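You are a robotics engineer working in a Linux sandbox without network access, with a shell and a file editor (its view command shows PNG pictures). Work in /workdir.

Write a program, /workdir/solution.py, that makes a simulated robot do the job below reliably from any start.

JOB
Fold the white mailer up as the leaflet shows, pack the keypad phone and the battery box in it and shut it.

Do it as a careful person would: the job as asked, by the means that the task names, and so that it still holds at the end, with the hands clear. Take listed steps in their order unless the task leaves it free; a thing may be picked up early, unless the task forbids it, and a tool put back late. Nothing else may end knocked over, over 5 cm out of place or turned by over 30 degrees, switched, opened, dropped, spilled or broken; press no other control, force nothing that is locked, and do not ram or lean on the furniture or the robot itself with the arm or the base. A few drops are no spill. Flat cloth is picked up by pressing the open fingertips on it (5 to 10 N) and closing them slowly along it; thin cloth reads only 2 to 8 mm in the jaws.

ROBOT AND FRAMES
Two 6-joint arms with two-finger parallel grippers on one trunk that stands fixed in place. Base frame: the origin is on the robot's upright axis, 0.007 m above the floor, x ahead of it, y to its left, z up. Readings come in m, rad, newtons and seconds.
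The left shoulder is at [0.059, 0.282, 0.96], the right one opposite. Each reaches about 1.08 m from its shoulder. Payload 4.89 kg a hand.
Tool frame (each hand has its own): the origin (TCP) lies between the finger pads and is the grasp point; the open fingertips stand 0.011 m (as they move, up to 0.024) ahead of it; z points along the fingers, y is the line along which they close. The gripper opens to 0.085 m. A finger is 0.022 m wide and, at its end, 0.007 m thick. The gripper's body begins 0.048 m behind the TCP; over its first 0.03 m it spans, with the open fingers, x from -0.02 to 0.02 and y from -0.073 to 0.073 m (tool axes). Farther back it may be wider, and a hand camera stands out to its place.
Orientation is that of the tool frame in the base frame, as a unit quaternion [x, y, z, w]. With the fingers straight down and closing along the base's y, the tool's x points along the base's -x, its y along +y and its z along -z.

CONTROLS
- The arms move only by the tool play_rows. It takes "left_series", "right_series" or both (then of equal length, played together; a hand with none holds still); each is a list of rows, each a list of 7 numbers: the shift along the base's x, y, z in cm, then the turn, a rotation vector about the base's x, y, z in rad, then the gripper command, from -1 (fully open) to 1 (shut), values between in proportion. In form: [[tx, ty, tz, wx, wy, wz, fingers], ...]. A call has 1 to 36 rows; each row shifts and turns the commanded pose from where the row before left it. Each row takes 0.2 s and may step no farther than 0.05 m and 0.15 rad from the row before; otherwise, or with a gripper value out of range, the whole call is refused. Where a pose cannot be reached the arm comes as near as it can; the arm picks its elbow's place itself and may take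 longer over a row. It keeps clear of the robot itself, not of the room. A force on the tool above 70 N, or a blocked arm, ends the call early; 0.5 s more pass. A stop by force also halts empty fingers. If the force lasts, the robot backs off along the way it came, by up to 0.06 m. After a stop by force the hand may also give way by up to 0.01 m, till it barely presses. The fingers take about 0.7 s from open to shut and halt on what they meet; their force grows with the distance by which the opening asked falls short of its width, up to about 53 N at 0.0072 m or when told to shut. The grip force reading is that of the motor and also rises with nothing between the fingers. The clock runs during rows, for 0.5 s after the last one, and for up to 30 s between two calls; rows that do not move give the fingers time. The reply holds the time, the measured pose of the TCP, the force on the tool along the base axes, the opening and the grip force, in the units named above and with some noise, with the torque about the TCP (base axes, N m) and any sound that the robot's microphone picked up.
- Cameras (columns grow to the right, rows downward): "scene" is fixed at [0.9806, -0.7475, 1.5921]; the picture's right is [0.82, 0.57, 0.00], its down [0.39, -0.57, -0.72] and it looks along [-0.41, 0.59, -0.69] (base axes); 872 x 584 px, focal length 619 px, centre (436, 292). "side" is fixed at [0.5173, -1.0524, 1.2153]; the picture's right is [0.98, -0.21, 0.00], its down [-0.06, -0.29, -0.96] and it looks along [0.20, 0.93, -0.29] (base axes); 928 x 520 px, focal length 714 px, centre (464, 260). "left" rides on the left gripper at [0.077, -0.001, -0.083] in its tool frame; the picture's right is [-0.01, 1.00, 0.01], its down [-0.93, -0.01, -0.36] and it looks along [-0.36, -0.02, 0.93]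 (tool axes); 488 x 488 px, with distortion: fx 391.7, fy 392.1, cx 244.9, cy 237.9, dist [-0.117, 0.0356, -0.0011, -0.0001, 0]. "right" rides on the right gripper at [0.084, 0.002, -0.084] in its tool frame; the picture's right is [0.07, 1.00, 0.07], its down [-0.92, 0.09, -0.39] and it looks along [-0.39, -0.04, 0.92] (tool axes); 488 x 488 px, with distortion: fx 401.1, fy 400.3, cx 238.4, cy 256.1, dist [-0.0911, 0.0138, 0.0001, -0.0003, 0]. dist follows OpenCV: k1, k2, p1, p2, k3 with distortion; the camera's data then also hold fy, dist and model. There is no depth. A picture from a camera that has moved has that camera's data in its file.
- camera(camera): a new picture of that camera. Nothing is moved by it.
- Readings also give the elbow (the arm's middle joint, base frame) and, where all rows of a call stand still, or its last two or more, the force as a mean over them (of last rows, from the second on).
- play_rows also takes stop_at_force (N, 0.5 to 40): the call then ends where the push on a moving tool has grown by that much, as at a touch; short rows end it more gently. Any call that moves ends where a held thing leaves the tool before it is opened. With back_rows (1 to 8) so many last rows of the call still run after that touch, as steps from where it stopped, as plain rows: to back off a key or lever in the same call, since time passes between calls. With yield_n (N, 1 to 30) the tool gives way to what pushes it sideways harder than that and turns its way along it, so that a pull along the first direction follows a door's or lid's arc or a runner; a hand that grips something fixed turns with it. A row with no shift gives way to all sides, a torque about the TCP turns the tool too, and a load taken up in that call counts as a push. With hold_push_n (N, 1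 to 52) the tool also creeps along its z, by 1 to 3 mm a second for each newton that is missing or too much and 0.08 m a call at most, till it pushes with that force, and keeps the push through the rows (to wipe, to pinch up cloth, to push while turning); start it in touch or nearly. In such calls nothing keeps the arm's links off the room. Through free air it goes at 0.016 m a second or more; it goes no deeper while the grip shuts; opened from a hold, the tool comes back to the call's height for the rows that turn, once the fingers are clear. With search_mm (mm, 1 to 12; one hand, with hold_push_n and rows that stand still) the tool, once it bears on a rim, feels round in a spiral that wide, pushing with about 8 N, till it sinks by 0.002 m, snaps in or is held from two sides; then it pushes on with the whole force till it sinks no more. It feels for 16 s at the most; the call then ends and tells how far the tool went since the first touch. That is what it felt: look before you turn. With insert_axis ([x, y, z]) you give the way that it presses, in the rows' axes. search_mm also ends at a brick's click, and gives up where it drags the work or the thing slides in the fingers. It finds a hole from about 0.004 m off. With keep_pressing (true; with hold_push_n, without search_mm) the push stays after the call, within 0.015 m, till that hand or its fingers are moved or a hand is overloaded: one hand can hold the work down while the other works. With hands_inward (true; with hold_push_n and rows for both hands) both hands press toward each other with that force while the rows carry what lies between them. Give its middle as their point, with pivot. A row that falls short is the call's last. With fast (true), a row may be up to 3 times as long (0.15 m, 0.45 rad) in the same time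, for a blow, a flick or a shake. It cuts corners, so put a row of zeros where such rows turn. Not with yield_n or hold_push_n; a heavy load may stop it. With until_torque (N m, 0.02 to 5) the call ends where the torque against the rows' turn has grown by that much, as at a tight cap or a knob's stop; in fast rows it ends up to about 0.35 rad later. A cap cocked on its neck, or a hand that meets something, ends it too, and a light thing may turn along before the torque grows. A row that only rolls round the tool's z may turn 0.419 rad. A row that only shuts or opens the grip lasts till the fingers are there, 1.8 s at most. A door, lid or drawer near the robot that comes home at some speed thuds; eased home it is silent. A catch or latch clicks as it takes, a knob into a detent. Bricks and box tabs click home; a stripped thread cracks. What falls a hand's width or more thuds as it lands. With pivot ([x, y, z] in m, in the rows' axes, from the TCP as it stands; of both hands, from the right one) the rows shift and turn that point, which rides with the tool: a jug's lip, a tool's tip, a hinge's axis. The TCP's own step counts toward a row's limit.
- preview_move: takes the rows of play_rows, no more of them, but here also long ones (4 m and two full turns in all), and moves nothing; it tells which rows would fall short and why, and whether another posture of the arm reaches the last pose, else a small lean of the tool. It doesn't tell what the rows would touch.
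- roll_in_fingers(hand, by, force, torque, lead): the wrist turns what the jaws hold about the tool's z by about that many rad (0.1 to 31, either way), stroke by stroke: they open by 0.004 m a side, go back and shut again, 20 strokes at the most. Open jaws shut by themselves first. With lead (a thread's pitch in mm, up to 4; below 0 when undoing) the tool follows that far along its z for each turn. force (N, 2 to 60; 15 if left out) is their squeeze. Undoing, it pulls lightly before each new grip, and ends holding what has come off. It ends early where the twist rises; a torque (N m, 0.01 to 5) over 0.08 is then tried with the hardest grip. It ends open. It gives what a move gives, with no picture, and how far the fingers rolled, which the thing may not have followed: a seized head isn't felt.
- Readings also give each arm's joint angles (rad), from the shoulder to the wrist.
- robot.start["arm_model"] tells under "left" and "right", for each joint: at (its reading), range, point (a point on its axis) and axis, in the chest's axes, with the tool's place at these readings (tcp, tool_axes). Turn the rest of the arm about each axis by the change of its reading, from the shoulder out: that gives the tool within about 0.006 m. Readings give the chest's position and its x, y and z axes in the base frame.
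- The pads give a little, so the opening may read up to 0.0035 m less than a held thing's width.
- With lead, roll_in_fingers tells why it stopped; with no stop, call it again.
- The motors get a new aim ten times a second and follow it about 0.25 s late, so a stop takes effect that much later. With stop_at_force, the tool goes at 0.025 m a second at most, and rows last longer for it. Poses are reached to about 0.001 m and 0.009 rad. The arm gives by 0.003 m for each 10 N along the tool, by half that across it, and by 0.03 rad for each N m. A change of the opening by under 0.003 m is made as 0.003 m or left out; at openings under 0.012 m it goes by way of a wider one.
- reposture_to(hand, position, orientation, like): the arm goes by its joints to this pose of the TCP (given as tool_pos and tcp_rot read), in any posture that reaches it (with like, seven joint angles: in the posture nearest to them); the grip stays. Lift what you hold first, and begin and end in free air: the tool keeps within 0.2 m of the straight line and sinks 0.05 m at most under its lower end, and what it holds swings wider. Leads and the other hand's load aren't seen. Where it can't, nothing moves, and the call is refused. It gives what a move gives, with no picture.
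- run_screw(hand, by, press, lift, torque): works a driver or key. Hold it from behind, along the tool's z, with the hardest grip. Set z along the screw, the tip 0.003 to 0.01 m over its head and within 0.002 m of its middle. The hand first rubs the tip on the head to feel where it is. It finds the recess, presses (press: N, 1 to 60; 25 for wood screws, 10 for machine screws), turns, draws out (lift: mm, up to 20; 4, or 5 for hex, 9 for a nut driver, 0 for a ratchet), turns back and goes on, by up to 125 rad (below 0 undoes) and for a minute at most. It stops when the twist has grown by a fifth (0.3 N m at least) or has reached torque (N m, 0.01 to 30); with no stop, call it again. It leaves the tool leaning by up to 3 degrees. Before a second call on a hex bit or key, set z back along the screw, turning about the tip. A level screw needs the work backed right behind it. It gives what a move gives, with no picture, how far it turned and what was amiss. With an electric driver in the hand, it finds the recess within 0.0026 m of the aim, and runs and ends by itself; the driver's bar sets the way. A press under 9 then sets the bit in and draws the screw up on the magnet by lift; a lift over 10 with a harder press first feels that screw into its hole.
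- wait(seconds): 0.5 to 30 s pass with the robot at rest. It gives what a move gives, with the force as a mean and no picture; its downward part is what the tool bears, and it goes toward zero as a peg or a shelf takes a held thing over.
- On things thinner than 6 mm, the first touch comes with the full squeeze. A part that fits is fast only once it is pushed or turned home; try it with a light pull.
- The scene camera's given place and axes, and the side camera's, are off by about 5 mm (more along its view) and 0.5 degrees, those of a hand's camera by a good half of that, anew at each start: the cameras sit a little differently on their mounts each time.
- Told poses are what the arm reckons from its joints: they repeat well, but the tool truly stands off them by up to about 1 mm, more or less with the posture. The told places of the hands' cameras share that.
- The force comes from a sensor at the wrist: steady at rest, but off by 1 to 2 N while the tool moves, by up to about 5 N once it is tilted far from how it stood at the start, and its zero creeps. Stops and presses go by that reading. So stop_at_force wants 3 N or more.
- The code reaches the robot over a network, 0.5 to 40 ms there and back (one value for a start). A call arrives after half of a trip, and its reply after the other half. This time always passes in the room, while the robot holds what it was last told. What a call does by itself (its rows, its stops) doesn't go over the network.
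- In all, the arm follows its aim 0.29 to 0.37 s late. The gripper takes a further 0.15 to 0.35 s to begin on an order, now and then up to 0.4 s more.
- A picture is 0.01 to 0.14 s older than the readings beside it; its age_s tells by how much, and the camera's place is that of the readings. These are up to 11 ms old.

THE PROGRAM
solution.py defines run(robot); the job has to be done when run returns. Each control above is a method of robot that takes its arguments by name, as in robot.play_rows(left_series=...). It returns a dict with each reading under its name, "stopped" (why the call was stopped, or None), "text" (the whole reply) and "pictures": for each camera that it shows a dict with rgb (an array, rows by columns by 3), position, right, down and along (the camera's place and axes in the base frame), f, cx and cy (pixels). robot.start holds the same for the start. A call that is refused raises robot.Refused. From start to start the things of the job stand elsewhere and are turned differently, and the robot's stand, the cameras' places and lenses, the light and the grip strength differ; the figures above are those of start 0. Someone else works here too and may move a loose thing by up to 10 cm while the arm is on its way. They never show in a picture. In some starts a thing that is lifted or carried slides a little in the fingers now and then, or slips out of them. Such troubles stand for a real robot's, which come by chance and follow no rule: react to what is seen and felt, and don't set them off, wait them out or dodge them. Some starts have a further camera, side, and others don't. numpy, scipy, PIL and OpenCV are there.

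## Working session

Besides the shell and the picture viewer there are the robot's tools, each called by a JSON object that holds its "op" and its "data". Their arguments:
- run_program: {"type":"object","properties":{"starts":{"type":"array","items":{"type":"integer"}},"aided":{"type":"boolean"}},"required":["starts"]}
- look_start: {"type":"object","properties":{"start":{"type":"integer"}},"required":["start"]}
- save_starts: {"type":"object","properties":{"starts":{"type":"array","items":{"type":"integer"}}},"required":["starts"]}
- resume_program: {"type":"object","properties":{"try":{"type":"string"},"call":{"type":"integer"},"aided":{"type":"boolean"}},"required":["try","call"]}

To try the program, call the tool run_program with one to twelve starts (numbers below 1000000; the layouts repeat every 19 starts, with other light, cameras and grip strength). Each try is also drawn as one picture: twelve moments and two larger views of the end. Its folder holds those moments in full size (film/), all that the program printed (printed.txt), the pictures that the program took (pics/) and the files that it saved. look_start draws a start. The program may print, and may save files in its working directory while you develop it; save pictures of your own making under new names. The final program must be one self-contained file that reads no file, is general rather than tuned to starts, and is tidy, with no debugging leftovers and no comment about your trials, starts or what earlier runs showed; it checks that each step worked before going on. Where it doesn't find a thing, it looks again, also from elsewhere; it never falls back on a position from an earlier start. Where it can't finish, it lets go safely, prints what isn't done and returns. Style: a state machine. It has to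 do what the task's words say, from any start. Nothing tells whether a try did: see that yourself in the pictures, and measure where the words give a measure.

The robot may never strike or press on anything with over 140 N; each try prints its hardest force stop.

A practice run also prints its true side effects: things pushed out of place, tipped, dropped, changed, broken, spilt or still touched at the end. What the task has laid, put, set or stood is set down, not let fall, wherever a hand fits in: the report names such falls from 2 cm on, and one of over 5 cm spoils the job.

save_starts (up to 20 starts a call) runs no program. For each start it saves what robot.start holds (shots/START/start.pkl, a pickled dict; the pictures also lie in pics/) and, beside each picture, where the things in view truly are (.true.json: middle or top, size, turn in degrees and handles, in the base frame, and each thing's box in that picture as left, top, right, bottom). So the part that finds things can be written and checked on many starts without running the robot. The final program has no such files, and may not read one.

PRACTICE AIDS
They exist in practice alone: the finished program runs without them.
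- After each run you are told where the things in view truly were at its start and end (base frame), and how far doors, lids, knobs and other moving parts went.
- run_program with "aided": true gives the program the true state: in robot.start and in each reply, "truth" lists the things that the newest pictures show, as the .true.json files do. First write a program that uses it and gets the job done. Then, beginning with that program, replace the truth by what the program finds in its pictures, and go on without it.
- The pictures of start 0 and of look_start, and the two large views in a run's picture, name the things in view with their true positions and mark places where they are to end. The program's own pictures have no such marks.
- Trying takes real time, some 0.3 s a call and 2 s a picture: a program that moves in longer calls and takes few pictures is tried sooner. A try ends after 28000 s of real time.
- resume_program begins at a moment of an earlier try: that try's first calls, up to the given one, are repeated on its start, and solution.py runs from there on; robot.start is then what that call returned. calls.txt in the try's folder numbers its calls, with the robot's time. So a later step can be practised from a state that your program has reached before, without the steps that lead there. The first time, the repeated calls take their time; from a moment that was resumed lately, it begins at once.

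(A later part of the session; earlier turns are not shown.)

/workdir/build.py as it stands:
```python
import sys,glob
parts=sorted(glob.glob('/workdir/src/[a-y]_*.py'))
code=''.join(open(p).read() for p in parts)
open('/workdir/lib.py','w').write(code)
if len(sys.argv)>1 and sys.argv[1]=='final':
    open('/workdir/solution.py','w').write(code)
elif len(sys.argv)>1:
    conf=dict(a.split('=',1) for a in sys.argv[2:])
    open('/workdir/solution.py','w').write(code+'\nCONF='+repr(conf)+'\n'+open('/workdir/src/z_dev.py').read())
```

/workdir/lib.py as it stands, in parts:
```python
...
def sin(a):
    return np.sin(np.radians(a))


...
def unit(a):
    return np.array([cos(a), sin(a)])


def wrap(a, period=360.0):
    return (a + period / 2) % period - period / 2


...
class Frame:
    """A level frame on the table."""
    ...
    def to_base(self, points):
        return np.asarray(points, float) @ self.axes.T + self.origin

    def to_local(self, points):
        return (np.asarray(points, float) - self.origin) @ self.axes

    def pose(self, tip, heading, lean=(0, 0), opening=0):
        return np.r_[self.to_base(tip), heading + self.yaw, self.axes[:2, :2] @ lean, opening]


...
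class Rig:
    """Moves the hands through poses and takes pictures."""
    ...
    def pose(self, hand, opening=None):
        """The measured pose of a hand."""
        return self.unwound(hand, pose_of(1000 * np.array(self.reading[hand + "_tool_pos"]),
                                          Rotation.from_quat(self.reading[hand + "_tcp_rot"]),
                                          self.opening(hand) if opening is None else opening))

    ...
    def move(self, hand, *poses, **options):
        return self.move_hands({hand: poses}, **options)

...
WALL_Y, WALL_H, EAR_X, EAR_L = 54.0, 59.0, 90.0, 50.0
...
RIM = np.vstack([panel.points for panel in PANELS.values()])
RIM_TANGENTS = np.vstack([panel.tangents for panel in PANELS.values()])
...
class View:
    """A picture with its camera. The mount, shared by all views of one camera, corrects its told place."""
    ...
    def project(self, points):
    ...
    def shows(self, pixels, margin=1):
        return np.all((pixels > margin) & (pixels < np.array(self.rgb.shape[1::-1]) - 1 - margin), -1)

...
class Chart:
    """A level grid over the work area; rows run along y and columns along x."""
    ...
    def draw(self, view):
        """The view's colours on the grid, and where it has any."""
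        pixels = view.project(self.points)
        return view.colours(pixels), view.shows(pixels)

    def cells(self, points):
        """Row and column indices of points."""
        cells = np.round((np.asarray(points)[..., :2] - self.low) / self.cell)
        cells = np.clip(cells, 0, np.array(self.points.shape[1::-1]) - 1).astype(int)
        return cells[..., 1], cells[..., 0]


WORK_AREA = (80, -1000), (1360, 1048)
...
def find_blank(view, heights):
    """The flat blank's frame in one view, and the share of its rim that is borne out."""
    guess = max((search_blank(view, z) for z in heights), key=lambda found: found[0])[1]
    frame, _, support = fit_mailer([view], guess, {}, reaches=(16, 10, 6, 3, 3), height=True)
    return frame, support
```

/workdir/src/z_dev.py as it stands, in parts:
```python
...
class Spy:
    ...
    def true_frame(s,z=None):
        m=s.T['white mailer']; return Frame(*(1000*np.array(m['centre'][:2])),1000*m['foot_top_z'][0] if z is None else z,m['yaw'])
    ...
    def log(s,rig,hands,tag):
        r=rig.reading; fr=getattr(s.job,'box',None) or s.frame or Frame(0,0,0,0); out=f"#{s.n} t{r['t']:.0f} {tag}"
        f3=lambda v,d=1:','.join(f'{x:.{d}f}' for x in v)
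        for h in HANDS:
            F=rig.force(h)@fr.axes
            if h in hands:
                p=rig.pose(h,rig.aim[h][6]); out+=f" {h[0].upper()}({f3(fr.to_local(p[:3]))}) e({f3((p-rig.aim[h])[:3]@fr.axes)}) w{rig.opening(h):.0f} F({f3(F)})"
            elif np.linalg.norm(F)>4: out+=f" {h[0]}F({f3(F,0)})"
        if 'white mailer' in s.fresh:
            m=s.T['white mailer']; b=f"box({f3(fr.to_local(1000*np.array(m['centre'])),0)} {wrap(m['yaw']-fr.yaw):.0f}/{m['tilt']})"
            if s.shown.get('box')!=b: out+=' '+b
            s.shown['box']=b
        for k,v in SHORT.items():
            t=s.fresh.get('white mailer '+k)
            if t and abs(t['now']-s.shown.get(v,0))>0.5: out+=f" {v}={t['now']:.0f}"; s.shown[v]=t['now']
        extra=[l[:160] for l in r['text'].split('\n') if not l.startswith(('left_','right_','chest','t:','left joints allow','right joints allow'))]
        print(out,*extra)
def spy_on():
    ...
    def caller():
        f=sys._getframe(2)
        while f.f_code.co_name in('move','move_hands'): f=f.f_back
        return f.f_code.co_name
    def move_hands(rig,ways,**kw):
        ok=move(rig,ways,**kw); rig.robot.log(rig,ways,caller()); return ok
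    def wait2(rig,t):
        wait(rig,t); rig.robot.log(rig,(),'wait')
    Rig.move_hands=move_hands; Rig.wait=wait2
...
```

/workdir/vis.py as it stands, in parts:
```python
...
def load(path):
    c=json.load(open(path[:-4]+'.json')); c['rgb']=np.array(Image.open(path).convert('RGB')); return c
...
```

```bash
cd /workdir; for d in $(ls -d runs/*|tail -2); do cat $d/log.txt; done
```

```text
begin 14:43:56
#1 t2 experiment L(25.2,-488.0,367.0) e(0.2,0.7,0.0) w85 F(0.8,0.5,0.4) R(592.0,210.7,366.8) e(0.6,-0.1,-0.2) w85 F(0.1,0.7,0.0) box(0,0,1 0/0)
#2 t6 drag L(124.3,0.6,9.5) e(-0.7,0.6,-0.5) w85 F(-0.1,1.3,1.0)
#3 t8 drag L(124.2,0.7,2.9) e(0.0,0.0,0.0) w85 F(0.1,0.3,1.7) stopped in row 6 (left hand): the force on the tool changed by as much as was asked; the commanded pose now lies on the row's line, as far along as the tool got
#4 t9 drag L(124.3,0.6,2.7) e(-0.7,0.6,2.8) w85 F(-1.4,1.6,6.8)
#5 t11 drag L(124.3,1.0,2.5) e(-0.7,1.0,2.6) w85 F(-1.0,1.2,8.3) box(-7,8,1 0/0)
#6 t13 drag L(124.6,-0.7,2.6) e(-0.4,-0.7,2.7) w85 F(-1.5,-2.3,7.8) box(-9,11,1 -7/0)
#7 t15 drag L(125.0,1.3,2.5) e(-0.0,1.3,2.6) w86 F(2.0,3.0,6.7) box(-5,7,1 1/0)
#8 t16 drag L(124.9,-0.5,119.9) e(-0.1,-0.5,-0.1) w85 F(0.9,0.9,0.5) box(-4,6,1 0/0)
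#9 t18 drag L(0.4,-0.3,9.5) e(0.4,-0.3,-0.5) w85 F(0.3,-0.6,1.0) box(0,0,1 0/0)
#10 t20 drag L(-0.0,0.1,3.0) e(0.0,0.0,0.0) w85 F(1.0,0.2,1.9) stopped in row 7 (left hand): the force on the tool changed by as much as was asked; the commanded pose now lies on the row's line, as far along as the tool got
#11 t21 drag L(-0.1,-0.0,2.9) e(-0.1,-0.0,2.9) w85 F(1.3,1.6,7.0)
#12 t23 drag L(0.8,-0.4,2.7) e(0.8,-0.4,2.7) w85 F(3.5,-1.6,7.9) box(3,-4,1 0/0)
#13 t25 drag L(-1.6,0.2,2.8) e(-1.6,0.2,2.8) w85 F(-1.8,-0.3,7.1) box(-14,-1,1 -19/0)
#14 t27 drag L(0.5,-0.3,2.9) e(0.5,-0.3,2.9) w85 F(3.0,1.0,6.2) box(2,-3,1 0/0)
#15 t28 drag L(0.2,-0.7,119.9) e(0.2,-0.7,-0.1) w85 F(0.2,0.4,0.6)
#16 t30 drag L(155.0,-0.8,10.0) e(0.0,-0.8,0.0) w85 F(1.1,0.7,1.1) box(0,0,1 0/0)
#17 t32 drag L(154.8,-0.8,3.0) e(0.0,0.0,0.0) w85 F(0.2,-0.1,1.4) stopped in row 7 (left hand): the force on the tool changed by as much as was asked; the commanded pose now lies on the row's line, as far along as the tool got
#18 t33 drag L(154.7,-0.1,2.9) e(-0.3,-0.1,2.9) w85 F(0.5,-2.4,7.6) box(-1,1,1 0/0)
#19 t35 drag L(154.2,1.8,2.6) e(-0.8,1.8,2.6) w85 F(-2.0,1.0,5.6) box(-2,5,1 0/0)
#20 t37 drag L(155.3,-0.6,2.4) e(0.3,-0.6,2.4) w86 F(-2.1,-2.1,7.8) box(-5,6,1 -6/0)
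#21 t39 drag L(155.7,2.4,2.8) e(0.7,2.4,2.8) w85 F(0.4,3.5,7.0) box(-1,2,1 -1/0)
#22 t40 drag L(155.4,0.2,120.0) e(0.4,0.2,0.0) w85 F(0.9,0.2,-0.2) box(-2,1,1 -2/0)
real 45 14:44:41
begin 14:43:56
#1 t2 experiment L(-363.0,-493.4,361.7) e(0.8,-0.5,-0.3) w85 F(0.3,-0.0,-0.3) R(504.6,-260.1,361.7) e(-0.9,-0.0,-0.3) w85 F(0.2,0.1,0.1) box(0,0,1 0/0)
#2 t7 drag L(125.3,0.6,10.3) e(0.3,0.6,0.3) w85 F(0.4,0.4,0.6)
#3 t9 drag L(125.0,0.7,2.7) e(0.0,0.0,0.0) w85 F(0.1,-0.3,0.9) stopped in row 7 (left hand): the force on the tool changed by as much as was asked; the commanded pose now lies on the row's line, as far along as the tool got
#4 t10 drag L(125.0,0.7,2.5) e(-0.0,0.7,2.8) w85 F(-0.8,-1.8,5.6)
#5 t12 drag L(124.3,1.3,2.2) e(-0.7,1.3,2.5) w86 F(-1.0,1.7,5.3) box(-3,15,1 -2/0)
#6 t14 drag L(125.1,-0.2,2.3) e(0.1,-0.2,2.6) w86 F(-1.0,-2.8,6.3) box(-4,18,1 -6/0)
#7 t15 drag L(125.5,1.3,2.3) e(0.5,1.3,2.6) w86 F(1.6,2.0,5.5) box(-0,13,1 2/0)
#8 t17 drag L(124.7,0.1,120.0) e(-0.3,0.1,0.0) w85 F(0.7,-0.1,-0.5) box(-0,12,1 2/0)
#9 t18 drag L(-0.0,-0.3,9.1) e(-0.0,-0.3,-0.9) w85 F(0.3,-0.0,0.1) box(0,0,1 0/0)
#10 t20 drag L(0.2,-0.4,2.8) e(0.0,0.0,0.0) w85 F(0.8,-0.5,1.0) box(-0,1,1 0/0) stopped in row 7 (left hand): the force on the tool changed by as much as was asked; the commanded pose now lies on the row's line, as far along as the tool got
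#11 t22 drag L(0.3,-0.1,2.6) e(0.3,-0.1,2.8) w86 F(0.2,-1.2,6.1)
#12 t23 drag L(0.5,-0.3,2.1) e(0.5,-0.3,2.3) w86 F(1.8,-2.3,5.2) box(1,-5,1 0/0)
#13 t25 drag L(-0.6,0.0,2.7) e(-0.6,0.0,2.9) w85 F(-1.8,-0.1,5.4) box(-14,-2,1 -18/0)
#14 t27 drag L(0.6,0.2,2.6) e(0.6,0.2,2.8) w86 F(2.9,0.8,4.9) box(1,-5,1 0/0)
#15 t28 drag L(0.0,0.2,120.1) e(0.0,0.2,0.1) w85 F(1.2,-0.7,-0.4) box(0,-5,1 0/0)
#16 t30 drag L(155.7,-0.2,10.3) e(0.7,-0.2,0.3) w85 F(0.8,0.3,0.2) box(0,0,1 0/0)
#17 t32 drag L(155.2,-0.4,2.6) e(0.0,0.0,0.0) w85 F(1.1,-0.3,0.7) stopped in row 7 (left hand): the force on the tool changed by as much as was asked; the commanded pose now lies on the row's line, as far along as the tool got
#18 t33 drag L(155.6,0.5,2.6) e(0.6,0.5,3.0) w86 F(0.9,-2.8,5.9) box(1,1,1 0/0)
#19 t35 drag L(154.4,1.8,2.4) e(-0.6,1.8,2.8) w86 F(0.4,2.4,4.1) box(-1,9,1 0/0)
#20 t37 drag L(155.6,-0.3,2.1) e(0.6,-0.3,2.5) w86 F(-0.9,-2.4,6.7) box(-3,12,1 -10/0)
#21 t39 drag L(154.8,1.5,2.3) e(-0.2,1.5,2.7) w86 F(1.5,2.0,4.4) box(0,7,1 -3/0)
#22 t40 drag L(155.3,0.5,119.7) e(0.3,0.5,-0.3) w85 F(0.6,-0.3,-0.6)
real 46 14:44:42
```

```bash
cd /workdir && python3 - <<'E'
s=open('src/z_dev.py').read()
s=s.replace("extra=[l[:160] for l","extra=[('touch' if 'as much as was asked' in l else l[:160]) for l")
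s=s.replace("ok=move(rig,ways,**kw); rig.robot.log(rig,ways,caller()); return ok","ok=move(rig,ways,**kw)\n        if not globals().get('QUIET'): rig.robot.log(rig,ways,caller())\n        return ok")
open('src/z_dev.py','w').write(s)
E
cat > exp.py <<'E'
QUIET=True
def experiment(spy):
    rig=Rig(spy); box=spy.frame=spy.true_frame()
    rig.move_hands({'left':[np.r_[450,250,1000,180,0,0,85]],'right':[np.r_[350,-450,1100,180,0,0,85]]})
    def drag(hand,spot,w,lean,over,speed,d):
        box=spy.frame=spy.true_frame(); head=-90
        P=lambda x,y,z:box.pose((spot[0]+x,spot[1]+y,z),head,lean,w)
        z0=8+(w/2+6)*sin(abs(lean[0]))+11*sin(abs(lean[1]))
        rig.move(hand,P(0,0,z0+20),P(0,0,z0))
        rig.move(hand,P(0,0,-5),speed=10,stop_at_force=4)
        z=box.to_local(rig.aim[hand][:3])[2]-over
        rig.move(hand,P(0,0,z))
        rig.move(hand,P(*d,z),speed=speed)
        print(w,lean,over,speed,d,end=' '); spy.log(rig,[hand],'')
        rig.move(hand,P(*d,z0+20))
    for a in [(85,(0,0),7,30,(-40,0)),(85,(0,0),7,100,(40,0)),(85,(0,0),2,30,(-40,0)),(0,(0,0),5,50,(40,0)),(50,(0,0),5,50,(0,-40)),(50,(-15,0),5,50,(0,40)),(50,(-35,0),5,50,(0,-40)),(50,(0,-30),5,50,(-40,0)),(0,(-35,0),5,50,(0,20))]:
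        drag('left',(0,40),*a)
E
python3 build.py dev exp=exp.py
```

```text
(no output)
```

{"op": "run_program", "data": {"starts": [2], "aided": true}}

```text
start 2: the program ran to its end; ended at 60 s after 46 calls; force stops 0; side effects: none; picture: runs/015_start2/film.png
truly, at the start (base frame, m): white mailer middle [0.732, -0.029, 0.739], turned -105.0 degrees; keypad phone middle [0.637, 0.305, 0.746], turned -95.0 degrees; white mailer inside top [0.736, -0.03, 0.741], turned -105.0 degrees; battery box middle [0.839, -0.286, 0.746], turned 155.0 degrees; white mailer left inner wall middle [0.78, 0.153, 0.739], turned to 0.0 degrees (shut 90.0, open 0.0); leaflet middle [0.959, 0.251, 0.87], turned -56.0 degrees; white mailer left wall top middle [0.772, 0.121, 0.739], turned to 0.0 degrees (shut 90.0, open 0.0); white mailer left front ear middle [0.682, 0.101, 0.739], turned to -0.0 degrees (shut 90.0, open 0.0); white mailer right inner wall middle [0.685, -0.211, 0.739], turned to 0.0 degrees (shut 90.0, open 0.0); white mailer right wall top middle [0.693, -0.18, 0.739], turned to 0.0 degrees (shut 90.0, open 0.0); white mailer left outer wall middle [0.764, 0.09, 0.739], turned to -0.0 degrees (shut 90.0, open 0.0); white mailer right front ear middle [0.624, -0.118, 0.739], turned to -0.0 degrees (shut 90.0, open 0.0); white mailer right outer wall middle [0.701, -0.148, 0.739], turned to -0.0 degrees (shut 90.0, open 0.0); white mailer right back ear middle [0.783, -0.16, 0.739], turned to 0.0 degrees (shut 90.0, open 0.0); white mailer left back ear middle [0.841, 0.06, 0.739], turned to 0.0 degrees (shut 90.0, open 0.0); white mailer front wall middle [0.652, -0.008, 0.739], turned to 0.0 degrees (shut 90.0, open 0.0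)
truly, at the end (base frame, m): white mailer middle [0.725, -0.019, 0.739], turned -105.0 degrees; keypad phone middle [0.637, 0.305, 0.746], turned -95.0 degrees; white mailer inside top [0.729, -0.02, 0.741], turned -105.0 degrees; battery box middle [0.839, -0.286, 0.746], turned 155.0 degrees; white mailer back wall middle [0.806, -0.041, 0.739], turned to 0.0 degrees (shut 90.0, open 0.0); white mailer left back ear middle [0.834, 0.069, 0.739], turned to 0.0 degrees (shut 90.0, open 0.0); white mailer left outer wall middle [0.757, 0.1, 0.739], turned to 0.0 degrees (shut 90.0, open 0.0); white mailer lid middle [0.885, -0.062, 0.739], turned to -0.0 degrees (shut 90.0, open 0.0); white mailer front wall middle [0.645, 0.003, 0.739], turned to 0.0 degrees (shut 90.0, open 0.0); white mailer right back ear middle [0.775, -0.15, 0.739], turned to 0.0 degrees (shut 90.0, open 0.0); white mailer right outer wall middle [0.693, -0.138, 0.739], turned to 0.0 degrees (shut 90.0, open 0.0); white mailer left wall top middle [0.766, 0.131, 0.739], turned to -0.0 degrees (shut 90.0, open 0.0); white mailer left lid wing middle [0.913, 0.038, 0.739], turned to 0.0 degrees (shut 90.0, open 0.0); white mailer left front ear middle [0.676, 0.112, 0.739], turned to 0.0 degrees (shut 90.0, open 0.0); white mailer right lid wing middle [0.859, -0.162, 0.739], turned to 0.0 degrees (shut 90.0, open 0.0); white mailer right wall top middle [0.685, -0.17, 0.739], turned to 0.0 degrees (shut 90.0, open 0.0)
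truly, parts that move: white mailer left inner wall turns from 90 (shut) to 0 (open) degrees: 0 at the start, 0 to 0 on the way, 0 at the end; white mailer left wall top turns from 90 (shut) to 0 (open) degrees: 0 at the start, 0 to 0 on the way, -0 at the end; white mailer left front ear turns from 90 (shut) to 0 (open) degrees: -0 at the start, -0 to -0 on the way, 0 at the end; white mailer right inner wall turns from 90 (shut) to 0 (open) degrees: 0 at the start, 0 to 0 on the way, 0 at the end; white mailer right wall top turns from 90 (shut) to 0 (open) degrees: 0 at the start, 0 to 0 on the way, 0 at the end; white mailer left outer wall turns from 90 (shut) to 0 (open) degrees: -0 at the start, -0 to 0.1 on the way, 0 at the end; white mailer right front ear turns from 90 (shut) to 0 (open) degrees: -0 at the start, -0 to -0 on the way, 0 at the end; white mailer right outer wall turns from 90 (shut) to 0 (open) degrees: -0 at the start, -0 to -0 on the way, 0 at the end
```

```bash
cd /workdir && cat $(ls -d runs/*|tail -1)/log.txt
```

```text
begin 14:45:23
85 (0, 0) 7 30 (-40, 0) #5 t9  L(-38.4,40.9,2.0) e(1.6,0.9,6.4) w86 F(5.0,-1.3,10.7) box(-30,2,1 0/0)
85 (0, 0) 7 100 (40, 0) #10 t15  L(38.1,40.9,2.2) e(-1.9,0.9,6.3) w86 F(-3.5,-0.2,9.2) box(31,2,1 0/0)
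85 (0, 0) 2 30 (-40, 0) #15 t21  L(-40.0,40.5,2.8) e(-0.0,0.5,2.1) w86 F(1.4,-0.6,4.6) box(-22,2,1 0/0)
0 (0, 0) 5 50 (40, 0) #20 t28  L(38.6,40.7,2.8) e(-1.4,0.7,4.8) w0 F(-2.7,-1.6,8.6) box(27,1,1 0/0)
50 (0, 0) 5 50 (0, -40) #25 t34  L(-0.6,2.3,3.2) e(-0.6,2.3,5.0) w51 F(0.5,2.5,8.0) box(-1,-31,1 1/0)
50 (-15, 0) 5 50 (0, 40) #30 t40  L(0.2,79.9,6.4) e(0.2,-0.1,0.6) w51 F(-0.2,-2.7,2.2) box(6,26,1 -2/0)
50 (-35, 0) 5 50 (0, -40) #35 t46  L(0.1,-0.3,16.1) e(0.1,-0.3,0.3) w51 F(-0.9,0.4,0.7) box(10,-25,1 2/0)
50 (0, -30) 5 50 (-40, 0) #40 t53  L(-37.8,39.8,8.3) e(2.2,-0.2,4.7) w51 F(2.2,-2.3,7.1) box(-28,1,1 -1/0)
0 (-35, 0) 5 50 (0, 20) #45 t59  L(-0.4,58.7,4.3) e(-0.4,-1.3,4.1) w0 F(-0.7,-4.5,8.4) box(1,16,1 0/0)
real 58 14:46:21
```

```bash
cd /workdir
cat > src/d_table.py <<'E'


# ---------------------------------------------------------------- the table and what lies on it

def tint(colours):
    """Hue-like coordinates that change little with the light."""
    logs = np.log(colours + 8)
    return np.stack([logs[..., 0] - logs[..., 1], logs[..., 1] - logs[..., 2]], -1)


def table_mask(view, chart, blank):
    """The cells that have the colour which surrounds the flat blank."""
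    ring = np.c_[RIM + 14 * np.c_[RIM_TANGENTS[:, 1], -RIM_TANGENTS[:, 0]], np.zeros(len(RIM))]
    pixels = view.project(blank.to_base(ring))
    top = np.median(view.colours(pixels[None, view.shows(pixels)])[0], 0)
    colours, seen = chart.draw(view)
    like = np.linalg.norm(tint(colours) - tint(top), axis=-1) < 0.45 * np.linalg.norm(tint(top))
    return like & seen & (colours[..., 0] > 0.35 * top[0])


def find_table_edge(view, blank):
    """A frame on the table's near edge, beside the blank, with y pointing over the table."""
    chart = Chart(*WORK_AREA, blank.origin[2], 3)
    colours, seen = chart.draw(view)
    logs = cv2.GaussianBlur(np.log(colours + 8), (0, 0), 0.8)
    top = table_mask(view, chart, blank)
    middle = blank.to_base((0, WALL_Y, 0))

    def best_line(bearings, depths):
        best = -1.0, None
        for normal in bearings:
            feet = middle[:2] - depths[:, None] * unit(normal)
            line = feet[:, None] + np.arange(-450, 450, 6)[:, None] * unit(normal - 90)
            near, far = chart.cells(line - 4 * unit(normal)), chart.cells(line + 4 * unit(normal))
            step = np.clip(logs[far][..., 0] - logs[near][..., 0], 0, 0.6) ** 0.5
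            score = (step * seen[near] * top[chart.cells(line + 10 * unit(normal))]).mean(1)
            if score.max() > best[0]:
                best = score.max(), Frame(*feet[score.argmax()], middle[2], normal - 90)
        return best

    rough = best_line(np.arange(-80, 80, 1.0), np.arange(20, 400, 3.0))[1]
    score, edge = best_line(rough.yaw + 90 + np.arange(-1, 1, 0.1), rough.to_local(middle)[1] + np.arange(-6, 6, 0.5))
    return edge, score


class Item:
    """A thing to pack: its frame stands on the table under its middle, with x along its length."""

    HEIGHT = 17.0

    def __init__(self, frame, length, width):
        self.frame, self.length, self.width = frame, length, width

    def distance(self, points):
        """How far points lie outside its footprint."""
        beyond = np.abs(self.frame.to_local(points)[..., :2]) - (self.length / 2, self.width / 2)
        return np.linalg.norm(np.maximum(beyond, 0), axis=-1)


ITEM_LENGTHS = {"phone": (95, 140), "battery box": (68, 105)}
ITEM_WIDTHS = (36, 72)


def find_item(view, name, z, allowed):
    """The named thing lying at height z, where allowed(point) holds, or None."""
    chart = Chart(*WORK_AREA, z + Item.HEIGHT, 1.5)
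    colours, seen = chart.draw(view)
    red, green, blue = np.moveaxis(colours + 8, -1, 0)
    if name == "phone":
        coloured = (blue > 1.15 * red) & (blue > 1.1 * green) & (red < 130)
    else:
        coloured = (green > 1.25 * red) & (green > 1.1 * blue)
    coloured = cv2.morphologyEx(np.uint8(coloured & seen), cv2.MORPH_CLOSE, np.ones((7, 7), np.uint8))
    best = 0.0, None
    for contour in cv2.findContours(coloured, cv2.RETR_EXTERNAL, cv2.CHAIN_APPROX_SIMPLE)[0]:
        centre, size, angle = rect = cv2.minAreaRect(contour)
        width, length = sorted(chart.cell * (np.array(size) + 1))
        frame = Frame(*(chart.low + chart.cell * np.array(centre)), z, angle + 90 * (size[1] > size[0]))
        corners = chart.low + chart.cell * cv2.boxPoints(rect)
        whole = view.shows(view.project(np.c_[corners, [chart.z] * 4]), 4).all()
        sized = ITEM_LENGTHS[name][0] < length < ITEM_LENGTHS[name][1] and ITEM_WIDTHS[0] < width < ITEM_WIDTHS[1]
        if whole and sized and allowed(frame.origin):
            squareness = cv2.contourArea(cv2.convexHull(contour)) / np.prod(size)
            if squareness > max(best[0], 0.75):
                best = squareness, Item(frame, length, width)
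    return best[1]
E
python3 build.py; cat > t_table.py <<'E'
from lib import *
import pickle,json,time,glob
from PIL import Image
ims=[]
for i in range(39):
    s=pickle.load(open(f'shots/{i}/start.pkl','rb'))
    T={t['name']:t for j in (i%19,i%19+19) for f in glob.glob(f'shots/{j}/pics/*.true.json') for t in json.load(open(f))['things']}
    T.update({t['name']:t for t in json.load(open(f'shots/{i}/pics/000_scene.true.json'))['things']})
    out=[]; t=time.time()
    v=View('scene',s['pictures']['scene'],np.zeros(6))
    f,sup=find_blank(v,(660,720,780))
    e,sc=find_table_edge(v,f)
    m=T['white mailer']; tf=Frame(*1000*np.r_[m['centre'][:2],m['foot_top_z'][0]],m['yaw'])
    fix=lambda p:f.to_base(tf.to_local(1000*np.array(p)))
    out.append(f'edge {sc:.2f} {e.yaw+90-f.yaw+tf.yaw+360*round((f.yaw-tf.yaw)/360):.1f} v{e.to_local(f.origin)[1]:.0f}')
    if 'leaflet' in T: out.append(f"leaf {e.to_local(fix(T['leaflet']['centre']))[:2].astype(int)} {wrap(T['leaflet']['yaw']-e.yaw):.0f}")
    for n,tn in(('phone','keypad phone'),('battery box','battery box')):
        it=find_item(v,n,f.origin[2],lambda p:e.to_local(p)[1]>0)
        out.append('None' if it is None else f"{(it.frame.origin-fix(T[tn]['centre']))[:2].round().astype(int)} {wrap(it.frame.yaw-T[tn]['yaw']-90,180):.0f} {it.length-1000*T[tn]['size'][1]:.0f} {it.width-1000*T[tn]['size'][0]:.0f}")
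    print(i,' | '.join(out))
    ch=Chart(*WORK_AREA,f.origin[2],7); c,_=ch.draw(v); mk=table_mask(v,ch,f); c=np.uint8(c); c[mk]=c[mk]//2+np.uint8((127,0,60))
    a,b=[tuple(int(x) for x in (e.to_base((u,0,0))[:2]-ch.low)/7) for u in(-400,400)]; cv2.line(c,a,b,(0,255,255),1)
    ims.append(np.rot90(c)[:,::-1][::1])
print(T['leaflet'])
ims.append(ims[0]*0);ims.append(ims[0]*0);ims.append(ims[0]*0)
Image.fromarray(np.vstack([np.hstack(ims[k:k+6]) for k in range(0,42,6)])).save('v/o.png')
E
python3 t_table.py
```

```text
0 edge 0.65 42.9 v195 | [ 0 -6] 0 2 2 | [ 2 -9] 0 17 8
1 edge 0.56 38.5 v181 | leaf [ 24 567] -2 | [  6 -10] -0 14 1 | [ 3 -6] -0 5 8
2 edge 0.35 32.0 v216 | leaf [-156  556] 1 | [  3 -10] 1 -2 2 | [-2 -2] 0 4 2
3 edge 0.44 8.7 v244 | [-1 -5] 0 4 1 | None
4 edge 0.57 58.2 v147 | leaf [ 92 545] -1 | [ 3 -8] 0 -0 4 | [ 3 -3] -1 4 18
5 edge 0.22 -43.7 v178 | None | [-2 -5] 0 4 10
6 edge 0.19 -7.9 v179 | None | None
7 edge 0.32 30.5 v181 | [  3 -11] -0 6 2 | [ 0 -5] 1 15 3
8 edge 0.49 34.1 v197 | [-7 -1] -1 7 1 | None
9 edge 0.57 43.9 v144 | leaf [ 78 541] -4 | [-6 -1] 0 2 1 | None
10 edge 0.67 51.6 v248 | [-1 -7] -0 4 3 | None
11 edge 0.74 44.6 v178 | leaf [-27 545] 2 | [  0 -11] 1 0 4 | [ 3 -3] 1 3 8
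12 edge 0.37 37.2 v185 | [ 0 -3] 0 -1 1 | [ 3 -8] 0 14 5
13 edge 0.24 36.8 v97 | leaf [-174  563] 5 | [ 5 -7] 0 -2 4 | [-1 -8] -1 4 10
14 edge 0.63 32.4 v174 | [  4 -13] 1 10 -0 | [-2 -6] 0 7 11
15 edge 0.51 30.3 v284 | [ 2 -3] -1 1 2 | [ 2 -9] 0 3 18
16 edge 0.63 56.2 v219 | [-9  1] -0 -10 6 | [-3  0] 1 1 4
17 edge 0.46 40.1 v178 | [  2 -10] 0 2 1 | [-1 -3] -1 4 4
18 edge 0.50 42.2 v146 | [ 8 -8] 0 -2 7 | [ 0 -4] 0 2 6
19 edge 0.54 42.8 v193 | [ 1 -9] 0 4 5 | [  3 -11] 0 22 11
20 edge 0.62 38.5 v181 | leaf [ 24 567] -2 | [ 5 -9] 1 3 -2 | [ 2 -6] -0 2 8
21 edge 0.33 32.1 v215 | leaf [-155  555] 2 | [  4 -16] 1 0 13 | [ 0 -6] -0 10 8
22 edge 0.52 9.1 v246 | [-2 -6] 0 3 0 | None
23 edge 0.74 58.5 v149 | leaf [ 94 547] -2 | [  4 -11] -0 -0 5 | None
24 edge 0.29 9.9 v150 | [  2 -12] -1 -3 0 | [-2 -4] 0 2 7
25 edge 0.38 -8.4 v176 | [7 4] -1 -2 3 | [-1  4] -1 15 17
26 edge 0.31 31.3 v178 | [ 6 -8] -1 9 2 | [-4 -6] 0 14 3
27 edge 0.47 34.5 v196 | [-5  1] 0 3 -0 | [-7  3] 1 23 5
28 edge 0.67 43.8 v144 | leaf [ 77 541] -4 | [ 3 -8] -1 -0 10 | [ 1 -4] 0 8 3
29 edge 0.52 51.7 v248 | [ 0 -8] 0 -0 -0 | [ 4 -5] -0 4 15
30 edge 0.54 44.5 v177 | leaf [-28 543] 3 | [-7 -2] 0 2 0 | [-4  5] 0 11 14
31 edge 0.56 37.5 v185 | [ 0 -4] 0 -1 1 | [ 2 -8] 0 18 2
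32 edge 0.28 35.8 v95 | leaf [-181  557] 6 | [  7 -12] 0 -2 6 | [-1 -7] 0 5 13
33 edge 0.63 32.5 v174 | [-6 -1] -0 0 5 | [-8  4] 0 20 9
34 edge 0.55 30.6 v283 | [-3 -7] -0 0 10 | None
35 edge 0.64 56.0 v219 | [-9 -3] -1 -0 7 | [-2  1] 1 2 2
36 edge 0.33 40.1 v178 | [ 4 -9] -1 6 10 | [ 2 -5] -0 4 8
37 edge 0.69 42.2 v148 | None | [ 0 -9] 0 1 18
38 edge 0.37 42.9 v193 | [-1 -4] 1 2 2 | [ 1 -5] 1 15 8Traceback (most recent call last):
  File "/workdir/t_table.py", line 24, in <module>
    print(T['leaflet'])
          ~^^^^^^^^^^^
KeyError: 'leaflet'
```

View /workdir/v/o.png

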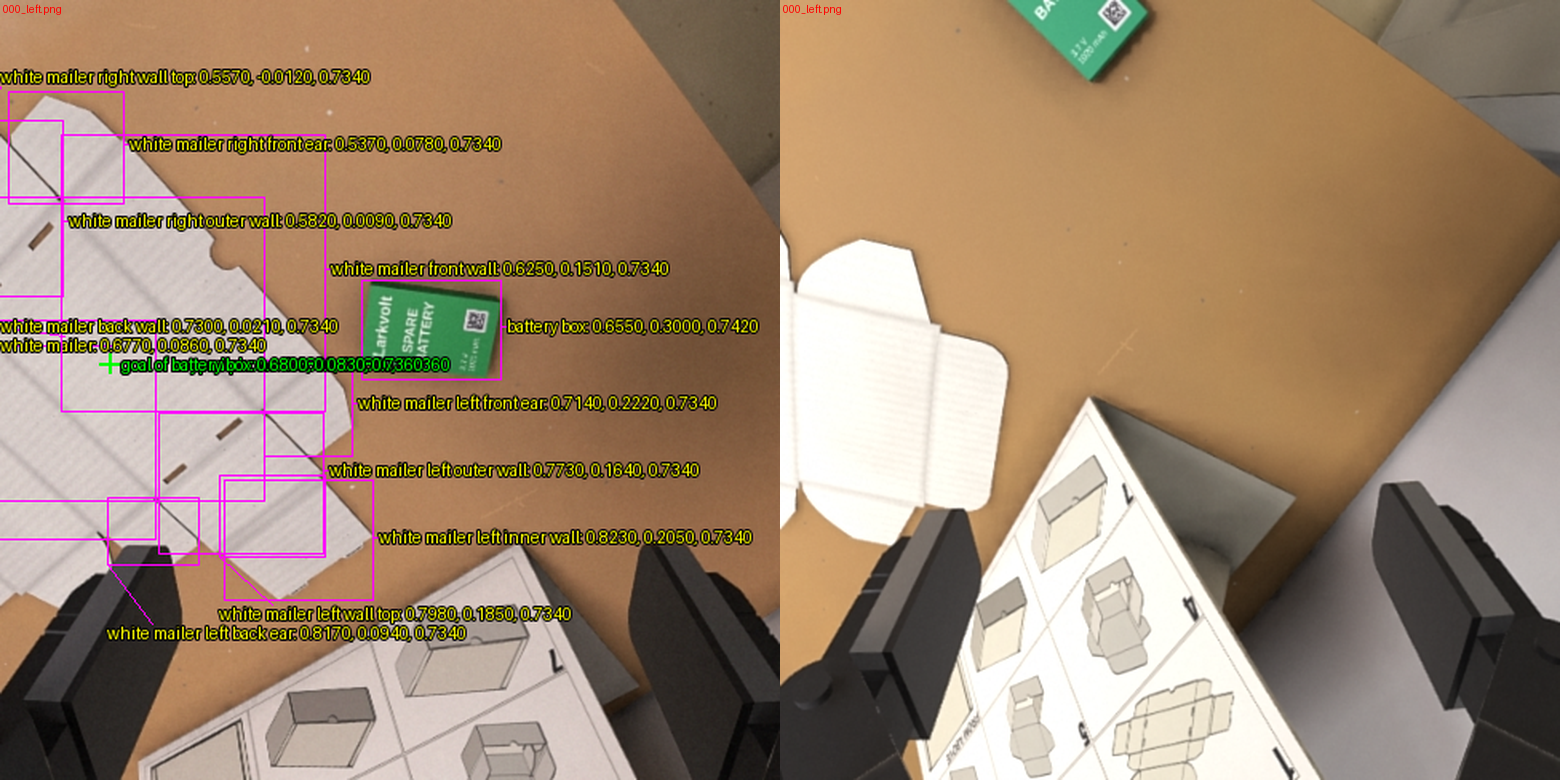

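```bash
cd /workdir && python3 - <<'E'
s=open('src/d_table.py').read()
a=s.index('def find_item')
s=s[:a]+'''def find_item(view, name, z, allowed):
    """The named thing lying on a top at height z, where allowed(point) holds, or None."""
    chart = Chart(*WORK_AREA, z + Item.HEIGHT / 2, 1.5)
    colours, seen = chart.draw(view)
    red, green, blue = np.moveaxis(colours + 8, -1, 0)
    if name == "phone":
        coloured = (blue > 1.2 * red) & (blue > 1.1 * green) & (red < 110)
    else:
        coloured = (green > 1.3 * red) & (green > 1.1 * blue)
    coloured = cv2.morphologyEx(np.uint8(coloured & seen), cv2.MORPH_CLOSE, np.ones((7, 7), np.uint8))
    best = 0.75, None
    for contour in cv2.findContours(coloured, cv2.RETR_EXTERNAL, cv2.CHAIN_APPROX_SIMPLE)[0]:
        centre, cells, angle = rect = cv2.minAreaRect(contour)
        frame = Frame(*(chart.low + chart.cell * np.array(centre)), z, angle + 90 * (cells[1] > cells[0]))
        eye = frame.to_local(view.eye)
        length, width = chart.cell * (np.sort(cells)[::-1] + 1) - 0.8 * Item.HEIGHT * np.abs(eye[:2]) / eye[2]
        corners = np.c_[chart.low + chart.cell * cv2.boxPoints(rect), [chart.z] * 4]
        sized = ITEM_LENGTHS[name][0] < length < ITEM_LENGTHS[name][1] and ITEM_WIDTHS[0] < width < ITEM_WIDTHS[1]
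        if sized and view.shows(view.project(corners), 4).all() and allowed(frame.origin):
            squareness = cv2.contourArea(cv2.convexHull(contour)) / np.prod(cells)
            if squareness > best[0]:
                best = squareness, Item(frame, length, width)
    return best[1]
'''
s=s.replace('{"phone": (95, 140), "battery box": (68, 105)}','{"phone": (88, 140), "battery box": (66, 110)}').replace('(36, 72)','(32, 72)')
open('src/d_table.py','w').write(s)
E
sed -i "/^print(T\['leaflet'\])/d" t_table.py; python3 build.py; python3 t_table.py | sed 's/leaf[^|]*|//' | cut -d'|' -f2- | paste - - 
```

```text
 [0 0] 0 -5 -3 | [-1  1] 1 1 0	  [-1  2] -0 -7 -4 | [ 0 -1] -0 1 1
  [ 1 -2] 0 -6 -10 | [-2  0] 0 0 1	 [2 0] 0 -5 -1 | [-2  7] -2 12 2
  [ 1 -3] 0 -2 -4 | [-2  5] -1 2 2	 None | [ 1 -1] 0 4 3
 [677 -41] 75 -20 -2 | [-2 -3] -1 3 7	 [0 1] 0 -11 -7 | [3 1] 1 5 2
 [1 1] -1 -4 1 | [ 4 -1] -1 7 2	  [0 0] -0 -5 -3 | [ 2 -1] 0 1 3
 [-1 -2] -0 -1 -2 | [0 3] -1 2 4	  [-2  0] 0 -8 -12 | [3 2] 1 0 1
 [-1  0] -0 -1 -4 | [0 0] 0 1 1	  [0 4] 0 -8 -12 | [ 0 -2] -1 1 2
 [0 0] 0 -11 -1 | [0 0] 0 2 3	 [1 0] -1 -2 -1 | [-1  0] 0 1 3
 [-1  1] -0 -11 -9 | [0 2] 1 -1 -1	 [-1 -1] -0 -9 -10 | [0 0] -0 1 2
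 [2 1] 1 -2 -11 | [-2 -1] 0 0 0	 [-1 -1] 0 -4 -5 | [-2  3] 0 2 0
  [0 0] 0 -15 -4 | [1 0] 0 -0 -1	  [ 0 -1] 1 -7 -11 | [-2  1] -0 2 2
 [ 3 -1] 0 -6 0 | [-3  5] 1 6 -0	  [ 3 -3] -0 -5 -7 | [-2  5] 0 -1 -2
 [ 3 -3] -2 -7 -12 | [ 1 -2] -0 2 1	 [3 0] -1 -3 -5 | [-5 -8] -1 3 2
 [1 3] -1 -10 -7 | [-3  0] 0 4 3	 [1 1] 0 -6 -1 | [ 3 -2] 1 5 1
  [-1  1] -1 -3 -6 | [1 1] 0 1 2	 [-2 -2] 0 -7 -7 | [0 4] -0 -1 -1
  [-2  0] 0 -4 -3 | [4 0] 1 3 2	 [0 1] -0 -3 -5 | [-2  3] 0 2 0
  [ 4 -1] 0 -9 -10 | [0 0] -0 1 3	 [-1  0] -0 -0 -4 | [ 2 -1] 0 4 2
 [1 0] -0 2 -2 | [1 0] 1 2 6	 [-1 -3] -0 -2 -6 | [1 2] 1 -0 -2
 [-2  2] -1 -4 -8 | [0 0] -1 1 3	 None | [0 2] 0 1 2
 [-1 -1] 1 -1 1 | [-1  2] 1 4 2	
```

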